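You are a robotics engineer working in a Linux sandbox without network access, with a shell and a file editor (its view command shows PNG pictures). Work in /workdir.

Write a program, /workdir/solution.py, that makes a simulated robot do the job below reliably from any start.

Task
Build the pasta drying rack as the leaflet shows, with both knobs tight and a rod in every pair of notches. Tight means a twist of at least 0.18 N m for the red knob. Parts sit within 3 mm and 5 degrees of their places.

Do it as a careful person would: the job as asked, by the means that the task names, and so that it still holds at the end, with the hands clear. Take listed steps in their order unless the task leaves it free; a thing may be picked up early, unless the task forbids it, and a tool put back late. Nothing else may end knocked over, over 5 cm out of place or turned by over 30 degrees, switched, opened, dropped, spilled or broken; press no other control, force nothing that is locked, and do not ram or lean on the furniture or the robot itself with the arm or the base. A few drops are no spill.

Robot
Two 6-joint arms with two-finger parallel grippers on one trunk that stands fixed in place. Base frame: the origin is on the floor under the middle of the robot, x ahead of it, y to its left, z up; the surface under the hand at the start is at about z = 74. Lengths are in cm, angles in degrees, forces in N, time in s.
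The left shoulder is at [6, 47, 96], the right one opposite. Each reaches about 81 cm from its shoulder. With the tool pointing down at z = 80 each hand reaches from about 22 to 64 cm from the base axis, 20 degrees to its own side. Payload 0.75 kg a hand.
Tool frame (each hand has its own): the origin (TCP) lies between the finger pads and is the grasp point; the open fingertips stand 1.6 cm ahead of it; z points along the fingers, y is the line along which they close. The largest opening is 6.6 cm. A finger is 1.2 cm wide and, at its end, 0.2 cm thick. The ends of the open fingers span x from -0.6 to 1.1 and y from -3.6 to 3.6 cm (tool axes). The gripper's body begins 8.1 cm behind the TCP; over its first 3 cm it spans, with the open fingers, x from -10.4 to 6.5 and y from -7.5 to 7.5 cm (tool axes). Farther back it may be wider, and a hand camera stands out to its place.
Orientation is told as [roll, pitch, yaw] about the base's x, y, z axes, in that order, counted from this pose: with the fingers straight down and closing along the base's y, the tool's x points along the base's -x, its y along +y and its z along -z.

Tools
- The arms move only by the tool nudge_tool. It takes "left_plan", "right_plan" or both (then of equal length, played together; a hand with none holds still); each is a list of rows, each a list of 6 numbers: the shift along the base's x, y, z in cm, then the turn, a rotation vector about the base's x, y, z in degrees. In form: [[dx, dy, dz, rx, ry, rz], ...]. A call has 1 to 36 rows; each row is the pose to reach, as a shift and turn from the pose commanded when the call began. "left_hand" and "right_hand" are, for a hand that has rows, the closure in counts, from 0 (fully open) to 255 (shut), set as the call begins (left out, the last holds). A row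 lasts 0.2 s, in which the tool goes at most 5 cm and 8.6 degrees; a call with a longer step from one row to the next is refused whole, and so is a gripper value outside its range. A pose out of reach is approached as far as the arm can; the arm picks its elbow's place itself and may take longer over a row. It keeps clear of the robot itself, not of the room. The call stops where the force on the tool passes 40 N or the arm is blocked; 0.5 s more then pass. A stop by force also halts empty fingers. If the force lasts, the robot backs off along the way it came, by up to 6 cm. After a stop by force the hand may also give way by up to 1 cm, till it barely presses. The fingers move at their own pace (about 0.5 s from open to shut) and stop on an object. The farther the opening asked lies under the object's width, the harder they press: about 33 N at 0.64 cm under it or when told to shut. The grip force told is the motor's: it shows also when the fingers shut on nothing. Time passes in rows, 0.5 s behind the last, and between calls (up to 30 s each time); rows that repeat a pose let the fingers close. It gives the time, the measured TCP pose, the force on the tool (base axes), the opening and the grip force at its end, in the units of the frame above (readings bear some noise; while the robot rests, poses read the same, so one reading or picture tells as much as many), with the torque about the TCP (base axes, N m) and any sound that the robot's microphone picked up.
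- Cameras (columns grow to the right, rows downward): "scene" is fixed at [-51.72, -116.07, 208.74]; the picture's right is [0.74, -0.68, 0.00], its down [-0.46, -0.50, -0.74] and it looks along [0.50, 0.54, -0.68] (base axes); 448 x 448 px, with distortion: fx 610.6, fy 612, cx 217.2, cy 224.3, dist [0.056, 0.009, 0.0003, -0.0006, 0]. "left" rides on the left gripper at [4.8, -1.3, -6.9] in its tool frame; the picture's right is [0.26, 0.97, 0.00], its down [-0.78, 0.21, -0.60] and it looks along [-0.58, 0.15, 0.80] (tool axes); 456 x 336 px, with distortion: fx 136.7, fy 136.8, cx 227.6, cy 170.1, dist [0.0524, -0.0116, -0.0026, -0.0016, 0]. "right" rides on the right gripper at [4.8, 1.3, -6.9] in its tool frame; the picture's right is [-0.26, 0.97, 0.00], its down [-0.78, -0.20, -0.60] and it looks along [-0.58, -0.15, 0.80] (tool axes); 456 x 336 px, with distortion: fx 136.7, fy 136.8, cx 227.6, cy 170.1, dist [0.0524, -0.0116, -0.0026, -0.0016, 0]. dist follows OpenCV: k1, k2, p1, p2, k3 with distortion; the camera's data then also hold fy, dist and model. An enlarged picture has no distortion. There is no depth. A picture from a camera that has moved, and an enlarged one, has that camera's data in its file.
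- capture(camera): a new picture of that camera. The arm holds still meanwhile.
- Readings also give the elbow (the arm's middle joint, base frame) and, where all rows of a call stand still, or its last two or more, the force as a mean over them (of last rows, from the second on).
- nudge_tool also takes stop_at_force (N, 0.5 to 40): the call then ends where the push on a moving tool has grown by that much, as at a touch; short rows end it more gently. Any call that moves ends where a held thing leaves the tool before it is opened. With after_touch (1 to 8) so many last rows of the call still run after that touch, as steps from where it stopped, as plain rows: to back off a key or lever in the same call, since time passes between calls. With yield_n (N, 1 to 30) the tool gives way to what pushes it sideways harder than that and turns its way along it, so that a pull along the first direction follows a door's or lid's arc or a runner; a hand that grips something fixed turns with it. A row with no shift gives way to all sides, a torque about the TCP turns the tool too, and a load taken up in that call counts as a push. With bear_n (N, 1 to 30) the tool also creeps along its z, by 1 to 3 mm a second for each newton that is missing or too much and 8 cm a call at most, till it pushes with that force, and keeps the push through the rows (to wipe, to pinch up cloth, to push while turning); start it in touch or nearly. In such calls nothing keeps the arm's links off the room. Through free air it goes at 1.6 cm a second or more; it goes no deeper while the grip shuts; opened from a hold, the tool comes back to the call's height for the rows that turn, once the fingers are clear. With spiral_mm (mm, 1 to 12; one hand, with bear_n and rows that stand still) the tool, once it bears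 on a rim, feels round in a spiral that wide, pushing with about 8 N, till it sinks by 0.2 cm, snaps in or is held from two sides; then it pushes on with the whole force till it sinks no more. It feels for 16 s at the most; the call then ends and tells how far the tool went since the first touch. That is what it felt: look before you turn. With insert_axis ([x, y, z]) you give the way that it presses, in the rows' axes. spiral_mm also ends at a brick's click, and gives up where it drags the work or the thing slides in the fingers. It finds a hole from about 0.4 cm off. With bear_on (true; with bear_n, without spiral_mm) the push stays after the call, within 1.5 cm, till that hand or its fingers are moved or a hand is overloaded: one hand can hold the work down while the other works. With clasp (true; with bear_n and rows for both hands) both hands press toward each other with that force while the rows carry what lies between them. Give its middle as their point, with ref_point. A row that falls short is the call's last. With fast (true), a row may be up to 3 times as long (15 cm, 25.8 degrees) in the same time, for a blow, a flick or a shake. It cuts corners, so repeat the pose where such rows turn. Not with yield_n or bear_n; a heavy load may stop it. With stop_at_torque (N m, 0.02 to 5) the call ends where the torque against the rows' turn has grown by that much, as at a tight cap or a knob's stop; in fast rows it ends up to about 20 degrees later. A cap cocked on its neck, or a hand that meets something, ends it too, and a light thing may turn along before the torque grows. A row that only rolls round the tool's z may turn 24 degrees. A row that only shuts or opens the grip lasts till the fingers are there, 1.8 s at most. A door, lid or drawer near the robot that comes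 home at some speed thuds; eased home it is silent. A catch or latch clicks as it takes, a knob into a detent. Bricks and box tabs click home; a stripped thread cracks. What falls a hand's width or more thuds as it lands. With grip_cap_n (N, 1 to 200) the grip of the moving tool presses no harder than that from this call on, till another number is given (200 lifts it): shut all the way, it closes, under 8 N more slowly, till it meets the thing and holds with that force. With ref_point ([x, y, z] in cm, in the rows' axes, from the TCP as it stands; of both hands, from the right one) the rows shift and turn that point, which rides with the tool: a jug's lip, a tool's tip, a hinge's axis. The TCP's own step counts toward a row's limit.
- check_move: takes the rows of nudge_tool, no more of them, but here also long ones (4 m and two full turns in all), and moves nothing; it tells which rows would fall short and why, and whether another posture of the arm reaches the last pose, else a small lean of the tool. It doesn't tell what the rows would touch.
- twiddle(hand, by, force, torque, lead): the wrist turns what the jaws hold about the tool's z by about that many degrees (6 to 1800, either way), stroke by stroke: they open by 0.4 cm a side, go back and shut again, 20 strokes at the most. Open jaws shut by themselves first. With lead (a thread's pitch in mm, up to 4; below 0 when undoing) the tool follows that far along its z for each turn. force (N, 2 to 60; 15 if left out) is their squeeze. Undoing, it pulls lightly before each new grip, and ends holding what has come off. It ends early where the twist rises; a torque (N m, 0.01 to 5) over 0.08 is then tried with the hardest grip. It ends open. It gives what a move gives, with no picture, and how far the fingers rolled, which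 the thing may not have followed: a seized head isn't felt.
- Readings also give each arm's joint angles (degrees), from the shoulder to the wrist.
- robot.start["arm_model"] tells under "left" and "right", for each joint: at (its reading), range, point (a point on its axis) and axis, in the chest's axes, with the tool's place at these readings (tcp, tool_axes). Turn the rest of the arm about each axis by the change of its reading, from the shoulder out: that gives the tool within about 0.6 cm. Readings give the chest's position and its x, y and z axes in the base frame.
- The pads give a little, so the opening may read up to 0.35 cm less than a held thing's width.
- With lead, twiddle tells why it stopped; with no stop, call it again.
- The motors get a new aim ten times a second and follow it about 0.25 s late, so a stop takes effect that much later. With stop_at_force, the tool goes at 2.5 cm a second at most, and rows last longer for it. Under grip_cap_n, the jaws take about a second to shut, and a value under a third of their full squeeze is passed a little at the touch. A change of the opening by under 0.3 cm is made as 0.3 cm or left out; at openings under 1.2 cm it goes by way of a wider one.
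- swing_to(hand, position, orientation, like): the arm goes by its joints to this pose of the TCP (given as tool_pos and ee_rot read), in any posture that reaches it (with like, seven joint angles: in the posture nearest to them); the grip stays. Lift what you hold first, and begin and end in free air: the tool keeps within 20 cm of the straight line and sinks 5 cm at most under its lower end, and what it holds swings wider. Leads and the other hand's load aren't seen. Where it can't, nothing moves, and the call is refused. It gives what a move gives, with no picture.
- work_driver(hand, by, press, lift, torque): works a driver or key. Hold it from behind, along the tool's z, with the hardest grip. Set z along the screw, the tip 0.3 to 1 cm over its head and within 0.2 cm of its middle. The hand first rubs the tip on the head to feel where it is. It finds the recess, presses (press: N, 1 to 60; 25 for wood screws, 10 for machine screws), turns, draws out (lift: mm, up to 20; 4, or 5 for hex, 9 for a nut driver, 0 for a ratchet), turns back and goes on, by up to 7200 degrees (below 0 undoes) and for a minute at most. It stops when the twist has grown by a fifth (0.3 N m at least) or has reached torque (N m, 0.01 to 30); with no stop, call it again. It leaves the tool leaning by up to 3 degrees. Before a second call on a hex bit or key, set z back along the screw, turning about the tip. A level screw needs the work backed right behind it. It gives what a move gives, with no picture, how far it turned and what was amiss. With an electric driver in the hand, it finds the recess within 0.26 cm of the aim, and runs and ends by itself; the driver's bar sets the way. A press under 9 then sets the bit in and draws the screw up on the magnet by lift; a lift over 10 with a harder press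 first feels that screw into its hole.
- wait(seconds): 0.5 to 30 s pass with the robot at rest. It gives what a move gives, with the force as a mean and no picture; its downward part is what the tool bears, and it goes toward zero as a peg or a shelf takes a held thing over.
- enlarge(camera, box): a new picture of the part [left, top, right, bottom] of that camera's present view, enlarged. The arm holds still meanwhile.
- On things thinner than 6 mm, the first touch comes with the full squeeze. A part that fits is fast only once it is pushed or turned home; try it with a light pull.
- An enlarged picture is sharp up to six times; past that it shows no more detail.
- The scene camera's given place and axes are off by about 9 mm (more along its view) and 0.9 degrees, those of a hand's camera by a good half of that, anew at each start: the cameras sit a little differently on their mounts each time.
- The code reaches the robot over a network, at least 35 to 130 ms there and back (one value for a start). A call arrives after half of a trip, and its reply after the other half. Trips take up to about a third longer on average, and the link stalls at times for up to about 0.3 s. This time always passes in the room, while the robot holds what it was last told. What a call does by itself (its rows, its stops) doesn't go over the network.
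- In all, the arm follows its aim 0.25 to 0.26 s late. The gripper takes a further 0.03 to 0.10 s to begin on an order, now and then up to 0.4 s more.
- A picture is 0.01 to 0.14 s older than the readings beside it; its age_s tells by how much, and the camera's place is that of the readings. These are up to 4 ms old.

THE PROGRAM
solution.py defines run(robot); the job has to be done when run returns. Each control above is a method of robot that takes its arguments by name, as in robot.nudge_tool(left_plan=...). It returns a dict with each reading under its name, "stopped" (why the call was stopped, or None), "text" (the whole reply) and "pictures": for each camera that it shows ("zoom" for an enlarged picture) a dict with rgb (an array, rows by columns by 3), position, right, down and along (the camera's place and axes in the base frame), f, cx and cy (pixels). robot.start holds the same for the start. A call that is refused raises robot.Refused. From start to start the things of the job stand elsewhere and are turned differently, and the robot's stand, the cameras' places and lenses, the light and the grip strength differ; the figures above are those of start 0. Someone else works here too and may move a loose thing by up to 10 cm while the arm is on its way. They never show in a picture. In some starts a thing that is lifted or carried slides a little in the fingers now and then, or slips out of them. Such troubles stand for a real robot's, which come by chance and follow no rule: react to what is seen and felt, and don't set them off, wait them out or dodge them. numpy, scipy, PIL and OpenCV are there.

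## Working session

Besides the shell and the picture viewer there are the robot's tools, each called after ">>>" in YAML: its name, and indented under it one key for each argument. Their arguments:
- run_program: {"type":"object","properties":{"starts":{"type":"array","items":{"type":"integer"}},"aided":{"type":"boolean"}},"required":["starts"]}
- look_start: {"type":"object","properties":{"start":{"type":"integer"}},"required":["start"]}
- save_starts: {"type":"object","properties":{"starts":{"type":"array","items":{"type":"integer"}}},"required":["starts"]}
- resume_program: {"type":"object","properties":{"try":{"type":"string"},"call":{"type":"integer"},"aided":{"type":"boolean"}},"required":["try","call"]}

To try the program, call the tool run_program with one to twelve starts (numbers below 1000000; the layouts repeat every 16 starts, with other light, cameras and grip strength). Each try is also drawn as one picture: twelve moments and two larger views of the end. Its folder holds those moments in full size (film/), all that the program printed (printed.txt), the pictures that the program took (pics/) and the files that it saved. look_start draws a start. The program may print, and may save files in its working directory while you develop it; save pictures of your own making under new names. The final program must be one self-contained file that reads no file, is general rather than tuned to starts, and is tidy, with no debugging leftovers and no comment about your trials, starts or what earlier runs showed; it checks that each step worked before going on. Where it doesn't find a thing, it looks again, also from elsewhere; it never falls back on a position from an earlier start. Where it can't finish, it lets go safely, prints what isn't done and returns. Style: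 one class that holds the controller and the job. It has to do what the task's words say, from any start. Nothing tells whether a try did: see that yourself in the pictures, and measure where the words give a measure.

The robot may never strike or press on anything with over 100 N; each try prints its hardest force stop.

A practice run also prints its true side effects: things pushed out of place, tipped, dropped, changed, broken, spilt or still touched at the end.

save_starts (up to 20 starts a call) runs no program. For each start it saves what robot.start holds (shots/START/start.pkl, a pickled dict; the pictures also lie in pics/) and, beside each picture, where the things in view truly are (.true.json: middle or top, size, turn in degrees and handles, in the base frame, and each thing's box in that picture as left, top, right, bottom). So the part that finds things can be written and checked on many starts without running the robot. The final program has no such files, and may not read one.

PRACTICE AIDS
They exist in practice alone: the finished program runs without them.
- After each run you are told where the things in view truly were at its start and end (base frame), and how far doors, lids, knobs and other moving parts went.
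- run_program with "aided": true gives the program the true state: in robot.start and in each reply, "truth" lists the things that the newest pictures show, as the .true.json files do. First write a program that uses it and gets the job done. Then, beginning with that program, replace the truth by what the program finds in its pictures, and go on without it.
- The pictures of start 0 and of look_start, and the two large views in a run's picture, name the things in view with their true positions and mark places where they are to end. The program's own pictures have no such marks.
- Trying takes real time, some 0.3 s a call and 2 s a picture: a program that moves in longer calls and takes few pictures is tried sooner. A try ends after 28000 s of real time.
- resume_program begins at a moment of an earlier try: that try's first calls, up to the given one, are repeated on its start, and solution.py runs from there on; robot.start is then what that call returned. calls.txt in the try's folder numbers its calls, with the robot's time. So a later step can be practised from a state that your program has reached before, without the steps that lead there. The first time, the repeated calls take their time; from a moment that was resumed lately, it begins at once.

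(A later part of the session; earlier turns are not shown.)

```bash
cd /workdir; cat src/k_job.py src/j_site.py
```

```text
    # ------------------------------------------------------------------ fitting the parts

    def target(self, seat):
        """Where a seat truly is, by the measured poses of the parts that it rests on."""
        poses = [self.where(on.part) @ invert(on.pose) @ seat.pose for on in seat.on]
        if len(poses) == 1:
            return poses[0]
        a, b = (poses[0] @ shift(z=SOCKET_X))[:3, 3], (poses[1] @ shift(z=-SOCKET_X))[:3, 3]
        return advance(poses[0], np.r_[(a + b) / 2 - poses[0][:3, 3], np.cross(poses[0][:3, 2], (a - b) / np.linalg.norm(a - b))])

    def built(self):
        """The parts of the rack so far, lowest first."""
        return [self.base] + [seat.part for seat in self.seats if seat.part]

    def look_at_rack(self, view):
        """Measures the rack's frame in a picture. Tells for each of its parts whether it showed."""
        self.loosen(self.base, (0.04, 0.04, 0.002), (0.03, 0.03, 0.15))
        seen = {}
        for part in self.built():
            if part.kind in ("upright", "bearer"):
                self.loosen(part, 0.01, (0.1, 0.1, 0.4), self.where(part))
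            if part.kind not in ("rod", "knob"):
                seen[part.name] = self.measure(view, part)
        return seen

    def look_at_seat(self, seat):
        """Measures the held part and what it is to rest on, in one picture."""
        seen = self.look_at_rack(self.in_hand(self.right))
        return any(seen[on.part.name] for on in seat.on)

    def hover(self, seat, height, offset=(0, 0, 0)):
        """The tool's pose with the held part some height over its seat."""
        return shift(z=height) @ self.target(seat) @ invert(self.right.load.pose) @ shift(*offset)

    def push(self, arm, point, force):
        """Presses down with a force at a point of the tool, then eases off."""
        aim = arm.aim
        lead = self.give(arm, arm.joints, point, (0, 0, -force))
        self.play(arm, [aim + lead * share for share in (0.33, 0.67, 1, 1)])
        self.play(arm, [aim])

    def line_up(self, seat):
        """Brings the held part just over its seat. Returns its leading point, in the tool's frame."""
        arm, way = self.right, FITTING[seat.kind]
        tip = carry(arm.load.pose, np.array([way.tip]))[0]
        self.settle(arm, self.hover(seat, way.entry + 0.8), tip, (0.15, 0.15, 0.3), way.degrees, 2)
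        self.look_at_seat(seat)
        self.settle(arm, self.hover(seat, way.entry + 0.35), tip, (way.play, way.play, 0.22), way.degrees, 5)
        return tip

    def lower_into(self, seat):
        """Lowers the held part into its seat. Tells whether it went all the way down."""
        arm, way, tip = self.right, FITTING[seat.kind], self.line_up(seat)
        for height in (way.entry - 0.6, 0):
            self.glide(arm, self.hover(seat, height - 0.1), 0.25, free=False)
            if gap(self.hover(seat, height), self.where(arm))[2] > 0.3:
                self.push(arm, tip, way.force / 2)
            if gap(self.hover(seat, height), self.where(arm))[2] > 0.3:
                return False
        self.push(arm, tip, way.force)
        return True

    def start_thread(self, seat):
        """Sets the held knob on its stud and turns it a little. Tells whether a light pull lifts the bearer along."""
        arm, knob, bearer = self.right, self.right.load, seat.on[0].part
        self.line_up(seat)
        self.raise_by(arm, 0.3 - gap(self.hover(seat, 0), self.where(arm))[2], 0.15, free=False)
        self.roll(arm, np.degrees(arm.aim[5]) + 69, 23)
        self.reframe(knob, turn("z", gap(self.where(knob), self.target(seat))[5]))
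        for _ in range(3):
            if gap(self.hover(seat, STUD + 0.35), self.where(arm))[2] < 0:
                self.glide(arm, self.hover(seat, STUD + 0.6), 0.3)
        view, known = self.in_hand(arm), self.cov.copy()
        self.loosen(bearer, (0.15, 0.15, 0.5), 1)
        fit = self.sight(view, bearer)
        self.cov = known
        if not fit or fit.quality < 0.42:
            raise RuntimeError(f"{bearer.name} does not show under {knob.name}")
        if (invert(fit.pose) @ self.relation(knob, arm.camera)[0])[2, 3] > BEARER_TOP + STUD + 0.1:
            return False
        self.glide(arm, self.hover(seat, STUD - 0.35), 0.3, free=False)
        return True

    def fit_part(self, seat):
        """Puts the part in the right hand into its seat and lets go."""
        arm, part, way = self.right, self.right.load, FITTING[seat.kind]
        cost, joints, symmetry = self.placings(arm, seat.kind, self.target(seat), invert(part.pose)[None], self.obstacles())
        if not np.isfinite(cost[0]):
            raise RuntimeError(f"{part.name} can't be fitted as it is held")
        self.reframe(part, invert(symmetry[0]))
        self.withdraw(self.left)
        self.travel(arm, joints[0])
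        for _ in range(4):
            views = [self.hover(seat, way.entry + 1.2, np.multiply(way.view, (1, side, 1))) for side in (1, -1)]
            self.glide(arm, min(views, key=lambda pose: np.linalg.norm(pose[:3, 3] - SHOULDER["right"])))
            if not self.look_at_seat(seat):
                self.mislay(self.base, "is not where it was")
            if self.start_thread(seat) if seat.kind == "knob" else self.lower_into(seat):
                break
            self.raise_by(arm, way.entry + 1)
        else:
            raise RuntimeError(f"{part.name} does not go in")
        height = STUD - 0.3 if seat.kind == "knob" else 0
        self.put(part, seat.on[0].part, invert(self.where(seat.on[0].part)) @ self.target(seat) @ shift(z=height), 0.15, 1)
        seat.part, part.seat = part, seat
        if seat.kind == "knob":
            arm.load = None
            self.tighten(seat)
        self.release(arm)
        self.check(self.photograph(arm), seat)

    def check(self, view, seat):
        """Takes a part off the list of those fitted if a picture shows that it is not in its seat."""
        part = seat.part
        seen = self.track(view, part, 0.05, 0.3)
        miss = gap(self.target(seat), self.where(part))
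        tilt = np.linalg.norm(np.cross(miss[3:], self.where(part)[:3, 2]) if seat.kind in ("rod", "knob") else miss[3:])
        if seen is False or np.linalg.norm(miss[:3] * (1, 1, 1)) > 0.45 or tilt > 0.06:
            self.unseat(seat)

    def unseat(self, seat):
        part = seat.part
        self.attach(part, None)
        seat.part, part.seat, part.lost = None, None, True
        raise RuntimeError(f"{part.name} is not in its seat")

    def regrip(self, seat):
        """Winds the open hand back round a knob and grips it again. Returns how high the knob stands over its bearer."""
        arm, knob = self.right, seat.part
        self.set_fingers(arm, 4.0)
        self.roll(arm, -STROKE, 23)
        view = self.photograph(arm)
        self.look_at_rack(view)
        if not self.track(view, knob, (0.01, 0.01, 0.08), 0.1) or np.linalg.norm(gap(self.target(seat), self.where(knob))[:2]) > 0.3:
            self.unseat(seat)
        self.reframe(knob, turn("z", gap(self.where(knob), self.where(arm) @ TOOL_DOWN)[5]))
        self.settle(arm, self.where(knob) @ shift(z=1.95) @ TOOL_DOWN, (0, 0, 1), (0.1, 0.1, 0.2), 1.2, 3)
        self.set_fingers(arm, 0)
        return gap(self.target(seat), self.where(knob))[2]

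    def tighten(self, seat):
        """Screws a knob down stroke by stroke, then turns it on by degrees until the wrist feels the twist asked for."""
        arm, down = self.right, False
        self.roll(arm, STROKE, 23, stop_at_torque=0.12)
        for _ in range(14):
            height, twist = self.regrip(seat), 0
            if down and height < 0.25:
                for _ in range(10):
                    self.roll(arm, np.degrees(arm.aim[5]) + 3, 3)
                    twist = max(twist, arm.twist)
                    if twist > TWIST_AIM:
                        break
                if twist > TWIST_ENOUGH:
                    return
            down = twist > 0.1 or not self.roll(arm, STROKE, 23 if height > 0.25 else 8, stop_at_torque=0.12) or arm.twist > 0.1
        raise RuntimeError(f"{seat.part.name} does not get tight")

    def fill(self, seat):
        """Fetches the handiest part of a seat's kind and fits it."""
        site = self.where(self.base)
        loose = [part for part in self.parts if part.kind == seat.kind and not part.seat and not part.lost]

        def effort(part):
            self.level(part)
            if part.parent in self.arms:
                return -1
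            return min(self.pickings(arm, part.kind, self.where(part), self.obstacles(part)).min() for arm in self.arms)

        if not loose:
            raise RuntimeError(f"no loose {seat.kind} is in sight")
        part = min(loose, key=effort)
        self.fetch(part, self.wanted(seat, self.target(seat), self.obstacles(part)), site)
        self.fit_part(seat)

    # ------------------------------------------------------------------ the job

    def recover(self, attempt):
        """Gets both hands clear after a setback and, if a part is missing, searches the table."""
        for arm in self.arms:
            self.withdraw(arm)
        if any(part.lost for part in self.parts):
            self.take_stock(self.survey(offset=(0, 4, -3)[attempt % 3]))

    def build(self):
        for arm in self.arms:
            self.anchor(arm)
        self.take_stock(self.survey(), first=True)
        for attempt in range(6):
            try:
                if attempt or any(part.lost for part in self.parts):
                    self.recover(attempt)
                if not any(seat.part for seat in self.seats):
                    self.prepare_site()
                for seat in self.seats:
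                    if not seat.part:
                        self.fill(seat)
                break
            except RuntimeError as setback:
                self.setback(setback)
        for arm in self.arms:
            self.withdraw(arm)
    # ------------------------------------------------------------------ the rack's site

    def rack_seats(self):
        """The places of the parts on the base, in the leaflet's order, and the seats that each rests on."""
        def seat(kind, pose, *on):
            return SimpleNamespace(kind=kind, pose=pose, on=on or [ground], part=None)

        ground, top = SimpleNamespace(pose=np.eye(4), part=self.base), BASE_TOP + POST_LENGTH
        uprights = [seat("upright", shift(x, 0, BASE_TOP)) for x in (SOCKET_X, -SOCKET_X)]
        bearers = [seat("bearer", post.pose @ shift(z=POST_LENGTH) @ spin("z", 90), post) for post in uprights]
        knobs = [seat("knob", bearer.pose @ shift(z=BEARER_TOP), bearer) for bearer in bearers]
        rods = [seat("rod", shift(0, y, top + NOTCH_FLOOR + ROD_RADIUS) @ spin("y", 90), *bearers) for y in NOTCHES]
        return [seat("tray", shift(z=BASE_TOP)), *uprights, *bearers, *knobs, *rods]

    def rack_obstacles(self, site, kind):
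        """The base at a site, and what stands on it by the time that a kind is fetched. Bearers count as walls."""
        order = list(PART_COUNTS)
        return [("base", site)] + [(seat.kind, shift(z=z) @ site @ seat.pose) for seat in self.seats
                                   if order.index(seat.kind) <= order.index(kind) and seat.kind != "rod"
                                   for z in ((-10, -5, 0, 6) if seat.kind == "bearer" else (0,))]

    def wanted(self, seat, target, obstacles):
        """What each grasp costs for fitting a part at a seat; inf if it won't do."""
        grasps = self.grasps[seat.kind]
        cost = np.full(len(grasps.cost), np.inf)
        cost[grasps.final] = self.placings(self.right, seat.kind, target, grasps.poses[grasps.final], obstacles)[0]
        return cost + grasps.cost

    def site_cost(self, site):
        """How awkward it is for the right arm to build the rack with the base at a site."""
        hulls = [("base", site)] + [(seat.kind, site @ seat.pose) for seat in self.seats]
        return sum(self.wanted(seat, hulls[i + 1][1], hulls[:min(i + 1, 8)]).min()
                   for i, seat in enumerate(self.seats) if seat.kind != "rod" or abs(seat.pose[1, 3]) > 11)

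    @staticmethod
    def between(start, sites, shares):
        """Poses on the table at shares of the way from a start to one or more sites."""
        shares = np.reshape(shares, (-1,) + (1,) * (sites.ndim - 2))
        x, y = [start[i, 3] + shares * (sites[..., i, 3] - start[i, 3]) for i in (0, 1)]
        angle = np.arctan2(sites[..., :2, 0] @ start[:2, 1], sites[..., :2, 0] @ start[:2, 0])
        return shift(x, y, TABLE_Z) @ turn("z", np.arctan2(start[1, 0], start[0, 0]) + shares * angle)

    def in_the_way(self, sites):
        """The loose parts, and for each of them the sites that the base can't slide to past it."""
        rim = np.array([(x, y, 1) for x in np.linspace(-14, 14, 13) for y in np.linspace(-6.5, 6.5, 6)])
        points = carry(self.between(self.where(self.base), sites, np.linspace(0, 1, 9)), rim)
        loose = [part for part in self.parts[1:] if not part.lost and not part.seat]
        edge = cv2.distanceTransform(self.table.astype(np.uint8), cv2.DIST_L2, 5) * CELL
        gaps = [self.to_hull(part.kind, self.where(part), points) for part in loose]
        gaps = np.array(gaps + [self.lookup(layer, points) for layer in (self.to_rest, self.to_leaflet, edge)]).min(-1)
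        blocked = (gaps.min(1) < np.minimum(gaps[:, 0] - 0.4, 2)) | (gaps[:, -1] < 2.5)
        return loose, blocked[:-3], blocked[-3:].any(0)

    def to_park(self, site):
        """The parts that lie in the base's way, or that could not be taken once the rack stands at a site."""
        loose, blocked, _ = self.in_the_way(site[None])
        return [part for part, blocks in zip(loose, blocked[:, 0]) if blocks or part.kind != "rod" and not np.isfinite(
            self.pickings(self.right, part.kind, self.where(part), self.rack_obstacles(site, part.kind))).any()]

    def choose_site(self):
        """A place for the base where the right hand can stand straight over both studs."""
        start = self.where(self.base)
        x, y, angle = np.mgrid[26:54:2, -56:0:2, -60:61:12].reshape(3, -1)
        sites = shift(x, y, TABLE_Z) @ turn("z", np.arctan2(start[1, 0], start[0, 0]) + np.radians(angle))
        sockets = carry(sites, np.array([(SOCKET_X, 0, 0), (-SOCKET_X, 0, 0)]))
        distance = np.linalg.norm((sockets - SHOULDER["right"])[..., :2], axis=-1)
        keep = (distance.max(1) < 51.5) & (distance.min(1) > 28)
        sites, effort = sites[keep], (np.hypot(x - start[0, 3], y - start[1, 3]) / 8 + np.abs(angle) / 25)[keep]
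        loose, blocked, barred = self.in_the_way(sites)
        rough = effort + np.array([2.5 + 10 * (part.kind == "rod") for part in loose]) @ blocked + 1000 * barred
        for _ in range(12):
            choices = []
            while len(choices) < 5 and rough.min() < 1000:
                site, cost = sites[rough.argmin()], rough.min() - 2.5 * blocked[:, rough.argmin()].sum()
                rough[np.linalg.norm((sites - site) * (10, 10, 10, 1), axis=(1, 2)) < 3.2] = 1000
                choices.append((cost + self.site_cost(site) + 2.5 * len(self.to_park(site)), site))
            for cost, site in sorted(choices, key=lambda choice: choice[0]):
                if cost < np.inf and self.can_clear(site):
                    return site
        raise RuntimeError("there is no room for the rack within reach")

    def can_clear(self, site):
        """Reserves the base's way to a site, and tries out in thought whether all parts in it can be laid aside."""
        self.reserved = self.under([("base", pose) for pose in self.between(self.where(self.base), site, np.linspace(0, 1, 9))], 0.5)
        parts = self.to_park(site)
        poses = [part.pose for part in parts]
        try:
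            for part in parts:
                arm, index = self.parking_grasp(part)
                place = self.parking_place(arm, part, self.grasps[part.kind].poses[index], site)
                if not place:
                    return False
                part.pose = place[0]
            return True
        finally:
            for part, pose in zip(parts, poses):
                part.pose = pose

    def parking_grasp(self, part):
        costs = np.array([self.pickings(arm, part.kind, self.where(part), self.obstacles(part)) for arm in self.arms])
        hand, index = np.unravel_index(np.argmin(costs + [[0], [20]]), costs.shape)
        return self.arms[hand], index

    def park(self, part, site):
        arm, index = self.parking_grasp(part)
        self.pick(arm, part, index)
        self.lay_aside(arm, site)

    def slide_base(self, site):
        """Pinches a rail or a socket's wall and slides the base toward a site, as far as one grasp allows."""
        base, start, obstacles = self.base, self.where(self.base), self.obstacles(self.base)
        for share in (1, 0.7, 0.4):
            way = self.between(start, site, np.linspace(0, share, 4))
            costs = np.array([np.max([self.pickings(arm, "base", pose, obstacles) for pose in way], 0) for arm in self.arms])
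            if np.isfinite(costs).any():
                break
        else:
            raise RuntimeError("the base is out of reach")
        hand, index = np.unravel_index(costs.argmin(), costs.shape)
        arm = self.arms[hand]
        self.withdraw(self.other(arm))
        self.close_on(arm, base, index)
        level, way = self.where(arm), gap(start, way[-1])
        count = int(max(np.linalg.norm(way[:2]) / 4, abs(way[5]) / 0.18)) + 1

        def flat(pose, step):
            return advance(pose, step * (1, 1, 0, 0, 0, 1))

        for goal in self.between(start, site, share * np.r_[np.linspace(0, 1, count + 1)[1:], 1]):
            before = flat(level, gap(level, self.where(arm)))
            self.glide(arm, flat(base.pose, gap(base.pose, goal)) @ invert(base.pose) @ before, 0.35, free=False)
            base.pose = flat(level, gap(level, self.where(arm))) @ invert(before) @ base.pose
            self.loosen(base, (0.2, 0.2, 0.02), (0.1, 0.1, 5), shift(*before[:3, 3]))
            if arm.opening < 0.25 or not self.measure(self.photograph(arm), base):
                break
        self.glide(arm, self.where(arm), free=False)
        self.release(arm)
        self.put(base, None, self.between(base.pose, base.pose, 0)[0], (0.8, 0.8, 0.01), (0.03, 0.03, 3))
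        if not self.measure(self.look_over(arm, self.middle(base), 20), base):
            self.mislay(base, "is not where it was slid")

    def prepare_site(self):
        """Step 1: clears a site in the right arm's reach and slides the base there."""
        for _ in range(4):
            here = self.where(self.base)
            if self.site_cost(here) < SITE_LIMIT and not self.to_park(here):
                self.reserved = self.covered([self.base], 0.5)
                return
            site = here if self.site_cost(here) < SITE_LIMIT and self.can_clear(here) else self.choose_site()
            for part in self.to_park(site):
                self.park(part, site)
            if site is not here:
                self.slide_base(site)
        raise RuntimeError("the base could not be brought within reach")
```

```bash
cd /workdir; cat src/i_grasp.py; cat dev/dbg.py dev/lg.sh dev/ed.py dev/build.py
```

```text
    # ------------------------------------------------------------------ grasping

    @staticmethod
    def part_grasps():
        """Ways to hold each kind of part, as tool poses in its frame. From `final` ones it can be fitted."""
        def ways(frames, stations, depth, width, play, cost=0.0, final=False, yaws=(0, 180), pitches=(-20, 0, 20)):
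            return [(frame @ shift(x, 0, -depth) @ spin("z", yaw) @ spin("y", pitch) @ TOOL_DOWN @ shift(*-FINGERTIP),
                     width, width + play, cost + abs(pitch) / 40, final)
                    for frame in np.reshape(frames, (-1, 4, 4)) for x in stations for yaw in yaws for pitch in pitches]

        round_rod, round_post = SYMMETRY["rod"] @ spin("y", -90), SYMMETRY["upright"] @ spin("y", -90)
        round_bearer = shift(z=0.9) @ spin("x", (0, 180, 90, 270))
        round_knob = SYMMETRY["knob"] @ shift(z=1.1)
        knob_sides = spin("z", np.arange(0, 360, 30)) @ shift(z=1.0) @ spin("y", 90)
        halves, walls = spin("z", (0, 180)), (-10.2, -7.4, -4.6, 4.6, 7.4, 10.2)
        table = {
            "base": ways(halves @ shift(0, 5.45, 3.05), (0,), 0.42, 0.6, 2.2, pitches=(-10, 0, 10))
            + ways(halves @ shift(13.3, 0, BASE_TOP) @ spin("z", 90), (0,), 0.9, 1.47, 1.6, 1, pitches=(-20, -10, 0, 10, 20)),
            "tray": ways(halves @ shift(0, -4.9, 1.8), (-3.8,), 1.15, 0.2, 2.4, 0, True, yaws=(0,))
            + ways(halves @ shift(0, 4.9, 1.8), (-3.8,), 1.15, 0.2, 2.4, 4, True, yaws=(0,))
            + ways(halves @ shift(8.9, 0, 1.8) @ spin("z", 90), (0,), 1.15, 0.2, 2.4, 5),
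            "upright": ways(round_post, (3.7,), 0.7, 2.6, 2.0, 0, True, yaws=(0,), pitches=(21, 27))
            + ways(round_post, (4.3,), 0.7, 2.6, 2.0, 2, True, yaws=(0,), pitches=(15, 21))
            + ways(round_post, (2.5, 8.5, 14.5), 0.7, 2.6, 2.0, 1),
            "bearer": ways(halves @ round_bearer[0], (1,), 0.55, 2.6, 2.0, 0, True, yaws=(0,))
            + ways(halves @ round_bearer[0], (1,), 0.0, 2.6, 2.0, 1, True, yaws=(0,))
            + ways(round_bearer[:2], walls, 0.6, 2.6, 2.0, 2) + ways(round_bearer[2:], (-1.7, 1.7, *walls), 0.8, 1.8, 2.0, 2),
            "knob": ways(round_knob, (-FINGERTIP[0],), 0.6, 3.0, 2.0, 0, True, yaws=(0,), pitches=(0,))
            + ways(round_knob, (0,), 0.6, 3.0, 2.0, 1, yaws=(0,), pitches=(-20, 20))
            + ways(round_knob @ spin("x", 180), (0,), 0.3, 3.0, 2.0, 2, yaws=(0,)) + ways(knob_sides, (0,), 0.5, 3.0, 2.0, 2),
            "rod": ways(round_rod, (-7.3,), 1.0, 1.0, 1.6, 0, True, yaws=(0,))
            + ways(round_rod, (-7.3,), 0.52, 1.0, 1.6, 2, True, yaws=(0,))
            + ways(round_rod, (-3.5, 0), 1.0, 1.0, 1.6, 1) + ways(round_rod, (-11.7,), 1.0, 1.0, 1.6, 1.5)
            + ways(round_rod, (-11.7, -3.5, 0), 0.52, 1.0, 1.6, 3)}
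        names = ("poses", "width", "opening", "cost", "final")
        return {kind: SimpleNamespace(**dict(zip(names, map(np.array, zip(*rows))))) for kind, rows in table.items()}

    def reframe(self, part, change):
        """Describes a symmetric part by an equivalent pose."""
        matrix = np.eye(len(self.cov))
        matrix[part.slot, part.slot] = adjoint(invert(change))
        part.pose, self.cov = part.pose @ change, matrix @ self.cov @ matrix.T

    def level(self, part):
        """Turns the frame of a lying round part about its axis until its x points up."""
        up = self.where(part)[2]
        if part.kind in ("rod", "knob") and abs(up[2]) < 0.7:
            self.reframe(part, turn("z", np.arctan2(up[1], up[0])))

    def pickings(self, arm, kind, pose, obstacles):
        """What each grasp costs for taking a part from where it lies; inf if it can't be done."""
        grasps = self.grasps[kind]
        poses, cost = pose @ grasps.poses, np.full(len(grasps.cost), np.inf)
        index = np.flatnonzero(poses[:, 2, 2] < -0.4)
        poses = poses[index]
        cost[index] = self.rate(arm, [poses @ shift(z=-APPROACH), poses, shift(z=5) @ poses], grasps.opening[index], obstacles)[1]
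        cost[index] += 6 * (1 + poses[:, 2, 2])
        return cost + grasps.cost

    def placings(self, arm, kind, target, holds, obstacles):
        """For each hold: cost, approach joints and symmetry of the best way to put a part at a target."""
        poses = (target @ SYMMETRY[kind] @ holds[:, None]).reshape(-1, 4, 4)
        cost, joints = np.full(len(poses), np.inf), np.zeros((len(poses), 6))
        index = np.flatnonzero(poses[:, 2, 2] < -0.15)
        poses = poses[index]
        stages, cost[index] = self.rate(arm, [shift(z=4) @ poses, poses, poses @ shift(z=-APPROACH)],
                                        self.grasps[kind].width.max() + RELEASE, obstacles)
        cost[index] += 3 * (1 + poses[:, 2, 2]) + 0.3 * np.abs(stages[0, :, 5])
        joints[index] = stages[0]
        best = cost.reshape(len(holds), -1).argmin(1)
        flat = best + len(SYMMETRY[kind]) * np.arange(len(holds))
        return cost[flat], joints[flat], SYMMETRY[kind][best]

    def meeting(self, giver, kind, hold, wanted):
        """Plans a handover to a grasp of finite `wanted` cost: the giver's joints and the grasp, or None."""
        taker, grasps = self.other(giver), self.grasps[kind]
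        ours, theirs = [self.hand_spheres(arm, grasps.opening.max()) for arm in (giver, taker)]
        index = self.random.permutation(np.flatnonzero(np.isfinite(wanted)))[:150]
        holds = invert(hold) @ grasps.poses[index]
        room = np.min([np.linalg.norm(carry(shift(z=a) @ holds @ shift(z=-b), theirs[:, :3])[:, :, None] - ours[:, :3], axis=-1)
                       - theirs[:, 3:] - ours[:, 3] for a, b in ((0, 0), (3, 0), (0, 3), (0, 6))], (0, 2, 3))
        price = wanted[index] + 4 * np.exp(-room.clip(0))
        keep = [i for i in np.argsort(price) if room[i] > 0.35][:40]
        if not keep:
            return None
        side = np.sign(SHOULDER[giver.name][1])
        x, y, z, yaw, lean, roll = self.random.uniform((26, -8, 90, -10, 0, -180), (42, 20, 108, 120, 100, 180), (900, 6)).T
        poses = upright_tool(x, side * y, z, -side * yaw, lean) @ spin("z", roll)
        joints, cost = self.postures(giver, [poses, poses @ shift(z=-APPROACH)])
        cost += 0.4 * np.abs(joints[0, :, 5]) + (z - 90) / 20
        best = np.argsort(cost)[:200]
        goals = (poses[best, None] @ holds[keep]).reshape(-1, 4, 4)
        answers, extra = self.postures(taker, [goals @ shift(z=-APPROACH), goals])
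        total = (cost[best, None] + price[keep]).ravel() + extra + 0.4 * np.abs(answers[0, :, 5])
        obstacles = self.obstacles()
        for choice in np.argsort(total)[:min(150, np.isfinite(total).sum())]:
            give, take = joints[:, best[choice // len(keep)]], answers[:, choice]
            centre = self.forward(giver.name, give[0]) @ invert(hold)
            ends = carry(centre, np.linspace(*HULLS[kind][:2], 12))
            (a, a_radii), (b, b_radii) = self.body(giver, give[0], 3, False), self.body(taker, take[1], 3, False)
            apart = np.linalg.norm(a[:, None] - b, axis=-1) - a_radii[:, None] - b_radii
            free = [self.clearance(arm, q, 3, obstacles, False, False)[0].min() for arm, q in ((giver, give), (taker, take))]
            free += [self.room(ends, obstacles).min() - 3, apart[-10:].min(), apart[:, -10:].min()]
            if min(free) > 2.5:
                return give[0], index[keep[choice % len(keep)]]
        return None

    def close_on(self, arm, part, index):
        """Goes to a part, finds it anew and shuts the fingers on it by one of its grasps."""
        grasps = self.grasps[part.kind]
        goal = self.where(part) @ grasps.poses[index]
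        self.travel(arm, self.postures(arm, [goal[None] @ shift(z=-APPROACH), goal[None]])[0][0, 0], grasps.opening[index])
        for back in (APPROACH, 2.5 + (grasps.width[index] > 1.5)):
            self.settle(arm, goal @ shift(z=-back), tolerance=(0.3, 0.3, 0.8), degrees=2, tries=2)
            if not self.track(self.photograph(arm), part, (0.1, 0.1, 0.03 if part.kind == "rod" else 0.002), (0.03, 0.03, 0.5)):
                self.mislay(part, "is not where it was")
            goal = self.where(part) @ grasps.poses[index]
        self.glide(arm, goal, 0.4)
        self.settle(arm, goal, tolerance=(0.3, 0.3, 0.15), degrees=2, tries=1)
        self.set_fingers(arm, 0)
        if not -0.5 < arm.opening - grasps.width[index] < 0.35:
            self.set_fingers(arm, grasps.opening[index])
            self.glide(arm, goal @ shift(z=-APPROACH))
            self.mislay(part, "could not be gripped")

    def mislay(self, part, reason):
        """Gives up on a part's pose; a part in a hand is measured there instead."""
        if part.parent not in self.arms:
            part.lost = True
        raise RuntimeError(f"{part.name} {reason}")

    def take_up(self, arm, part, index):
        """Notes that a part now rides in a hand, centred between the fingers."""
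        hold, nominal = self.relation(arm, part)[0], self.grasps[part.kind].poses[index]
        miss = to_twist(invert(nominal) @ hold) * (1, 0, 1, 0, 1, 0)
        self.put(part, arm, invert(nominal @ to_pose(miss)), 0.01, 0.01)
        self.loosen(part, (0.25, 0.06, 0.25), (3, 3, 1.5), self.where(arm))
        arm.load, arm.grasp = part, index

    def in_hand(self, arm):
        """Measures the load in the fingers, allowing for some slip, and returns the picture."""
        part, view = arm.load, self.photograph(arm)
        if not self.track(view, part, (0.05, 0.006, 0.05), (0.3, 0.7, 0.12), self.where(arm)):
            raise RuntimeError(f"{part.name} does not show in the {arm.name} hand")
        return view

    def pick(self, arm, part, index):
        if arm.load:
            self.lay_aside(arm, self.where(self.base))
        self.withdraw(self.other(arm))
        self.close_on(arm, part, index)
        self.take_up(arm, part, index)
        self.raise_by(arm, 6)
        self.in_hand(arm)

    def hand_over(self, giver, joints, index):
        part, taker = giver.load, self.other(giver)
        self.withdraw(taker)
        self.travel(giver, joints)
        self.in_hand(giver)
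        self.close_on(taker, part, index)
        self.take_up(taker, part, index)
        self.release(giver, 2.0)
        self.withdraw(giver)
        self.in_hand(taker)

    def release(self, arm, play=RELEASE):
        """Opens the fingers a little and draws them back."""
        arm.load = None
        self.set_fingers(arm, arm.opening + play)
        self.glide(arm, self.where(arm) @ shift(z=-APPROACH))

    # ------------------------------------------------------------------ bringing parts to where they are needed

    def parking_place(self, arm, part, hold, site):
        """Where an arm can lay a part so that the right hand can take it later: its pose and the joints, or None."""
        _, half_length, half_width, lying = LYING[part.kind]
        others = [p for p in self.parts if not p.lost and p is not part and p.parent not in self.arms]
        taken = self.covered(others, 0) | self.reserved | ~self.table | (self.to_rest == 0) | (self.to_leaflet < 3)
        room = cv2.distanceTransform((~taken).astype(np.uint8), cv2.DIST_L2, 5) * CELL
        x, y, yaw = np.mgrid[22:73:1.5, -85:10:1.5, 0:360:15 if half_length > 2 else 360].reshape(3, -1)
        spots = shift(x, y, TABLE_Z) @ spin("z", yaw)
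        spots = spots[self.lookup(room, spots[:, :3, 3]) > 2 + half_width]
        footprint = np.array([(a, b, 0) for a in np.linspace(-1, 1, 11) for b in (-1, 0, 1)]) * (half_length, half_width, 0)
        free = self.lookup(room, carry(spots, footprint))
        spots, free = spots[free.min(1) > 2.4], free[free.min(1) > 2.4]
        flat = lying[0] @ SYMMETRY[part.kind]
        poses = spots @ flat[np.argmin((flat @ hold)[:, 2, 2])]
        if not len(poses):
            return None
        cost = self.postures(arm, [poses @ hold])[1] + 0.4 * free.mean(1) + 30 * np.exp(-free.min(1))
        cost += np.abs(np.linalg.norm((spots[:, :3, 3] - SHOULDER["right"])[:, :2], axis=1) - 40) / 10
        order = list(PART_COUNTS)
        later = [(p.kind, self.where(p)) for p in others if order.index(p.kind) >= order.index(part.kind)]
        later += self.rack_obstacles(site, part.kind)
        for _ in range(40):
            choice = cost.argmin()
            if not np.isfinite(cost[choice]):
                break
            pose = poses[choice]
            price, joints, symmetry = self.placings(arm, part.kind, pose, hold[None], self.obstacles(part))
            if price[0] < 7 and self.pickings(self.right, part.kind, pose, later)[self.grasps[part.kind].final].min() < 6:
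                return pose @ symmetry[0], joints[0]
            cost[np.linalg.norm((poses - pose) * (10, 10, 10, 1), axis=(1, 2)) < 4.5] = np.inf
        return None

    def lay_down(self, arm, pose, joints):
        part = arm.load
        self.withdraw(self.other(arm))
        self.travel(arm, joints)
        self.in_hand(arm)
        self.glide(arm, shift(z=0.8) @ pose @ invert(part.pose), 0.4)
        self.glide(arm, shift(z=-0.1) @ pose @ invert(part.pose), 0.3, free=False)
        self.put(part, None, advance(pose, gap(pose, self.where(part)) * (1, 1, 0, 0, 0, 1)), (0.3, 0.3, 0.01), (0.03, 0.03, 2))
        self.release(arm, 2.0)
        self.measure(self.photograph(arm), part)

    def lay_aside(self, arm, site):
        place = self.parking_place(arm, arm.load, invert(arm.load.pose), site)
        if not place:
            raise RuntimeError(f"there is no room to lay {arm.load.name} aside")
        self.lay_down(arm, *place)

    def fetch(self, part, wanted, site):
        """Gets a part into the right hand by a grasp of finite `wanted` cost, regrasping if need be."""
        grasps = self.grasps[part.kind]
        for _ in range(7):
            holder = part.parent if part.parent in self.arms else None
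            if holder is self.right and np.isfinite(wanted[holder.grasp]):
                return
            if holder is None:
                self.pick(*self.best_pick(part, wanted))
                continue
            plan = holder is self.left and self.meeting(holder, part.kind, invert(part.pose), wanted)
            place = not plan and part.kind != "rod" and self.parking_place(holder, part, invert(part.pose), site)
            if place:
                self.lay_down(holder, *place)
                continue
            for _ in range(0 if plan else 8):
                plan = self.meeting(holder, part.kind, invert(part.pose), grasps.cost + 6 * self.random.random(len(wanted)))
                if plan and (holder is self.left or self.meeting(self.left, part.kind, grasps.poses[plan[1]], wanted)):
                    break
            if not plan:
                break
            self.hand_over(holder, *plan)
        raise RuntimeError(f"{part.name} could not be brought into the right hand")

    def best_pick(self, part, wanted):
        """The arm, part and grasp with which to start fetching a part."""
        self.level(part)
        right, left = [self.pickings(arm, part.kind, self.where(part), self.obstacles(part)) for arm in self.arms]
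        if np.isfinite(right + wanted).any():
            return self.right, part, np.argmin(right + wanted)
        if part.kind == "rod" or not np.isfinite(right).any():
            for index in np.argsort(left)[:min(12, np.isfinite(left).sum())]:
                if self.meeting(self.left, part.kind, self.grasps[part.kind].poses[index], wanted):
                    return self.left, part, index
        if not np.isfinite([right, left]).any():
            self.mislay(part, "is out of reach")
        return (self.right, part, right.argmin()) if np.isfinite(right).any() else (self.left, part, left.argmin())
import os; os.environ['OMP_NUM_THREADS']=os.environ['OPENBLAS_NUM_THREADS']='1'
import sys; sys.path[:0]=['/workdir','/workdir/dev']
from rack import *
import pickle,time,traceback
np.set_printoptions(linewidth=220,suppress=True,precision=2)
cv2.setNumThreads(1)
def tw(t): return np.r_[t[:3],np.degrees(t[3:])]
class Dbg(RackBuilder):
    last=None; n=0; t=0; npic=0; logf=None; cur=None; truth=None
    def log(s,*a):
        if s.logf is None: s.logf=open('log.txt','a')
        print(f'[{s.n} {s.t:.0f}s]',*a,file=s.logf,flush=True)
    def call(s,tool,**k):
        s.n+=1; r=super().call(tool,**k); s.last=r if 'time' in r else s.last
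        if 'time' in r: s.t=r['time']
        if r.get('truth'): s.truth=r['truth']
        extra=[l for l in r['text'].split('\n') if not l.startswith(('left_','right_','chest','time','right joints','left joints','stops so'))] if tool!='enlarge' else []
        if extra: s.log('REPLY',tool,extra)
        return r
    def flush(s):
        if s.cur is not None: cv2.imwrite(f'v{s.cur.id:03d}.jpg',s.cur.canvas[...,::-1],[1,88]); s.cur=None
    def photograph(s,arm,points=None):
        s.flush(); v=super().photograph(arm,points); s.npic+=1; v.id=s.npic; v.canvas=np.clip(255*(v.image/255)**0.8,0,255).astype(np.uint8); s.cur=v
        with open('views.pkl','ab') as fh: pickle.dump((v.id,v.arm.name,v.image.round().astype(np.uint8),v.green,v.focal,v.centre,v.joints,s.cov.astype(np.float32),[(x.pose,x.parent and x.parent.name,x.lost,getattr(x,'bias',None),getattr(x,'opening',None)) for x in s.things]),fh)
        cv2.putText(v.canvas,f'{v.id} c{s.n}',(3,12),0,0.45,(255,255,0)); return v
    def accept(s,view,thing,f):
        before=s.relation(thing,view.arm.camera,view)[0]; ok=super().accept(view,thing,f)
        if f is not None:
            s.log('  v',view.id,thing.name,'OK' if ok else 'BAD',f'q={f.quality:.2f}/{f.weakest:.2f} n={f.count}','d',tw(to_twist(invert(before)@f.pose)))
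            for q,w in zip(s.project(view,carry(f.pose,f.edges.points)),f.weight): cv2.circle(view.canvas,(int(q[0]*8),int(q[1]*8)),6,(0,255,255) if w>0.4 else (255,0,0),-1,cv2.LINE_AA,3)
            if view is not s.cur: s.flush(); s.cur=view
        return ok
    def drive(s,arm,path,*a,**k):
        t=s.t; ok=super().drive(arm,path,*a,**k)
        s.log(' drive',arm.name,len(path),f'{s.t-t:.1f}s','' if ok else 'FAILED','at',s.where(arm)[:3,3],'miss',tw(gap(s.where(arm),s.forward(arm.name,path[-1]))),'q',np.degrees(path[-1]-arm.joints-arm.bias),'F',s.last[arm.name+'_wrist_force'],'o',arm.opening)
        return ok
    def play(s,arm,aims,**k):
        a0=arm.aim; ok=super().play(arm,aims,**k)
        if not ok: s.log('PLAYFAIL from',np.degrees(a0),'at',np.degrees(arm.joints),'to',np.degrees(aims[-1]))
        return ok
    def start_thread(s,seat):
        ok=super().start_thread(seat); s.log('THREAD',ok,tw(gap(s.target(seat),s.where(s.right.load)))); return ok
    def roll(s,arm,*a,**k):
        ok=super().roll(arm,*a,**k); s.log(' rolled',ok,round(np.degrees(arm.joints[5])),'twist',round(arm.twist,2),'o',arm.opening,'z',round(s.where(arm)[2,3],2)); return ok
    def regrip(s,seat):
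        h=super().regrip(seat); s.log(' regrip',round(h,2)); return h
    def lower_into(s,seat):
        ok=super().lower_into(seat); s.log('LOWERED',ok,tw(gap(s.target(seat),s.where(s.right.load)))); return ok
    def settle(s,arm,goal,point=FINGERTIP,*a,**k):
        ok=super().settle(arm,goal,point,*a,**k); s.log(' settled',ok,tw(gap(s.where(arm)@shift(*point),goal@shift(*point)))); return ok
    def push(s,arm,point,force):
        super().push(arm,point,force); s.log(' pushed',force,s.where(arm)[:3,3],s.last[arm.name+'_wrist_force'])
    def fill(s,seat):
        s.log('FILL',seat.kind); super().fill(seat); s.log('FILLED',seat.part.name,tw(gap(s.target(seat),s.where(seat.part)))); s.dump(f'f{sum(x.part is not None for x in s.seats):02d}.pkl')
    def close_on(s,arm,part,index):
        s.log('GRASP',arm.name,part.name,index); super().close_on(arm,part,index); s.log(' gripped',arm.opening)
    def lay_down(s,arm,pose,j):
        s.log('LAY',arm.name,arm.load.name,pose[:3,3]); super().lay_down(arm,pose,j)
    def slide_base(s,site):
        s.log('SLIDE',tw(to_twist(site))); super().slide_base(site); s.log('SLID',tw(gap(site,s.where(s.base))))
    def prepare_site(s):
        super().prepare_site(); s.dump('f00.pkl')
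    def setback(s,e): s.log('SETBACK',e,[f.name for f in traceback.extract_tb(e.__traceback__) if 'rack' in f.filename]); print(s.n,e)
    def take_stock(s,views,first=False):
        super().take_stock(views,first); s.report(); s.dump('stock.pkl' if first else f'stock{s.n}.pkl')
    def report(s):
        for a in s.arms: s.log(a.name,'bias',np.degrees(a.bias),'sd',np.degrees(np.sqrt(np.diag(s.cov)[a.slot])),'cam',a.camera.pose[:3,3])
        for p in s.parts:
            W=s.where(p); ax=W[:3,2 if p.kind in('rod','upright') else 0]
            s.log(p.name,'LOST' if p.lost else '',s.middle(p),round(np.degrees(np.arctan2(ax[1],ax[0])),1),'on',p.parent and p.parent.name)
    def dump(s,name,**extra):
        d={k:v for k,v in s.__dict__.items() if k not in('robot','logf','cur','shapes','grasps','last','lastfit')}; d['extra']=extra
        pickle.dump(d,open(name,'wb')); s.log('DUMP',name,'call',s.n)
    @classmethod
    def load(c,name,robot=None):
        s=c.__new__(c); s.__dict__.update(pickle.load(open(name,'rb'))); s.robot=robot; s.shapes=s.part_shapes(); s.grasps=s.part_grasps()
        if not hasattr(s,'seats'): s.base=s.parts[0]; s.seats=s.rack_seats(); s.reserved=np.zeros(MAP_X.shape,bool)
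        old=s.seats; s.seats=s.rack_seats()
        for a,c in zip(old,s.seats):
            c.part=a.part
            if a.part: a.part.seat=c
        for p in s.parts: p.shape=s.shapes[p.kind]
        if robot: s.last=robot.start; s.note(robot.start)
        return s
    def scene_shot(s,name,p,half=37):
        if not hasattr(s,'scam'): s.scam={k:v for k,v in s.call('capture',camera='scene')['pictures']['scene'].items() if k!='rgb'}
        c=s.scam; d=p-np.array(c['position']); z=d@c['along']; u=c['cx']+c['f']*(d@c['right'])/z; v=c['cy']+c['f']*(d@c['down'])/z
        im=s.call('enlarge',camera='scene',box=[int(u-half),int(v-half),int(u+half),int(v+half)])['pictures']['zoom']['rgb']; cv2.imwrite(f's_{name}.png',im[...,::-1])
    def st(s,t,seat,part): s.log(t,tw(gap(s.target(seat),s.where(part))),'F',s.last['right_wrist_force'],'M',s.last['right_moment'],'q6',round(np.degrees(s.right.joints[5]),1),'o',s.right.opening)
#!/bin/bash
# lg.sh run_start [from-regex] [to-regex]: compact log
sed -n "/${2:-DUMP}/,/${3:-ZZZZ}/p" /workdir/runs/$1/log.txt | grep -v 'out of sight' | sed 's/  */ /g; s/ q \[[^]]*\]//; s/\[ /[/g; s/ \]/]/g' | cut -c1-${W:-150}
def sub(p,a,b):
    p='/workdir/src/'+p+'.py' if '/' not in p else p
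    t=open(p).read(); assert a in t,(p,a); open(p,'w').write(t.replace(a,b))
import glob,re
t='\n'.join(open(f).read().strip('\n')+'\n'+('\n' if f.endswith(('a_head.py',)) else '') for f in sorted(glob.glob('/workdir/src/*.py')))
open('/workdir/rack.py','w').write(t)
```

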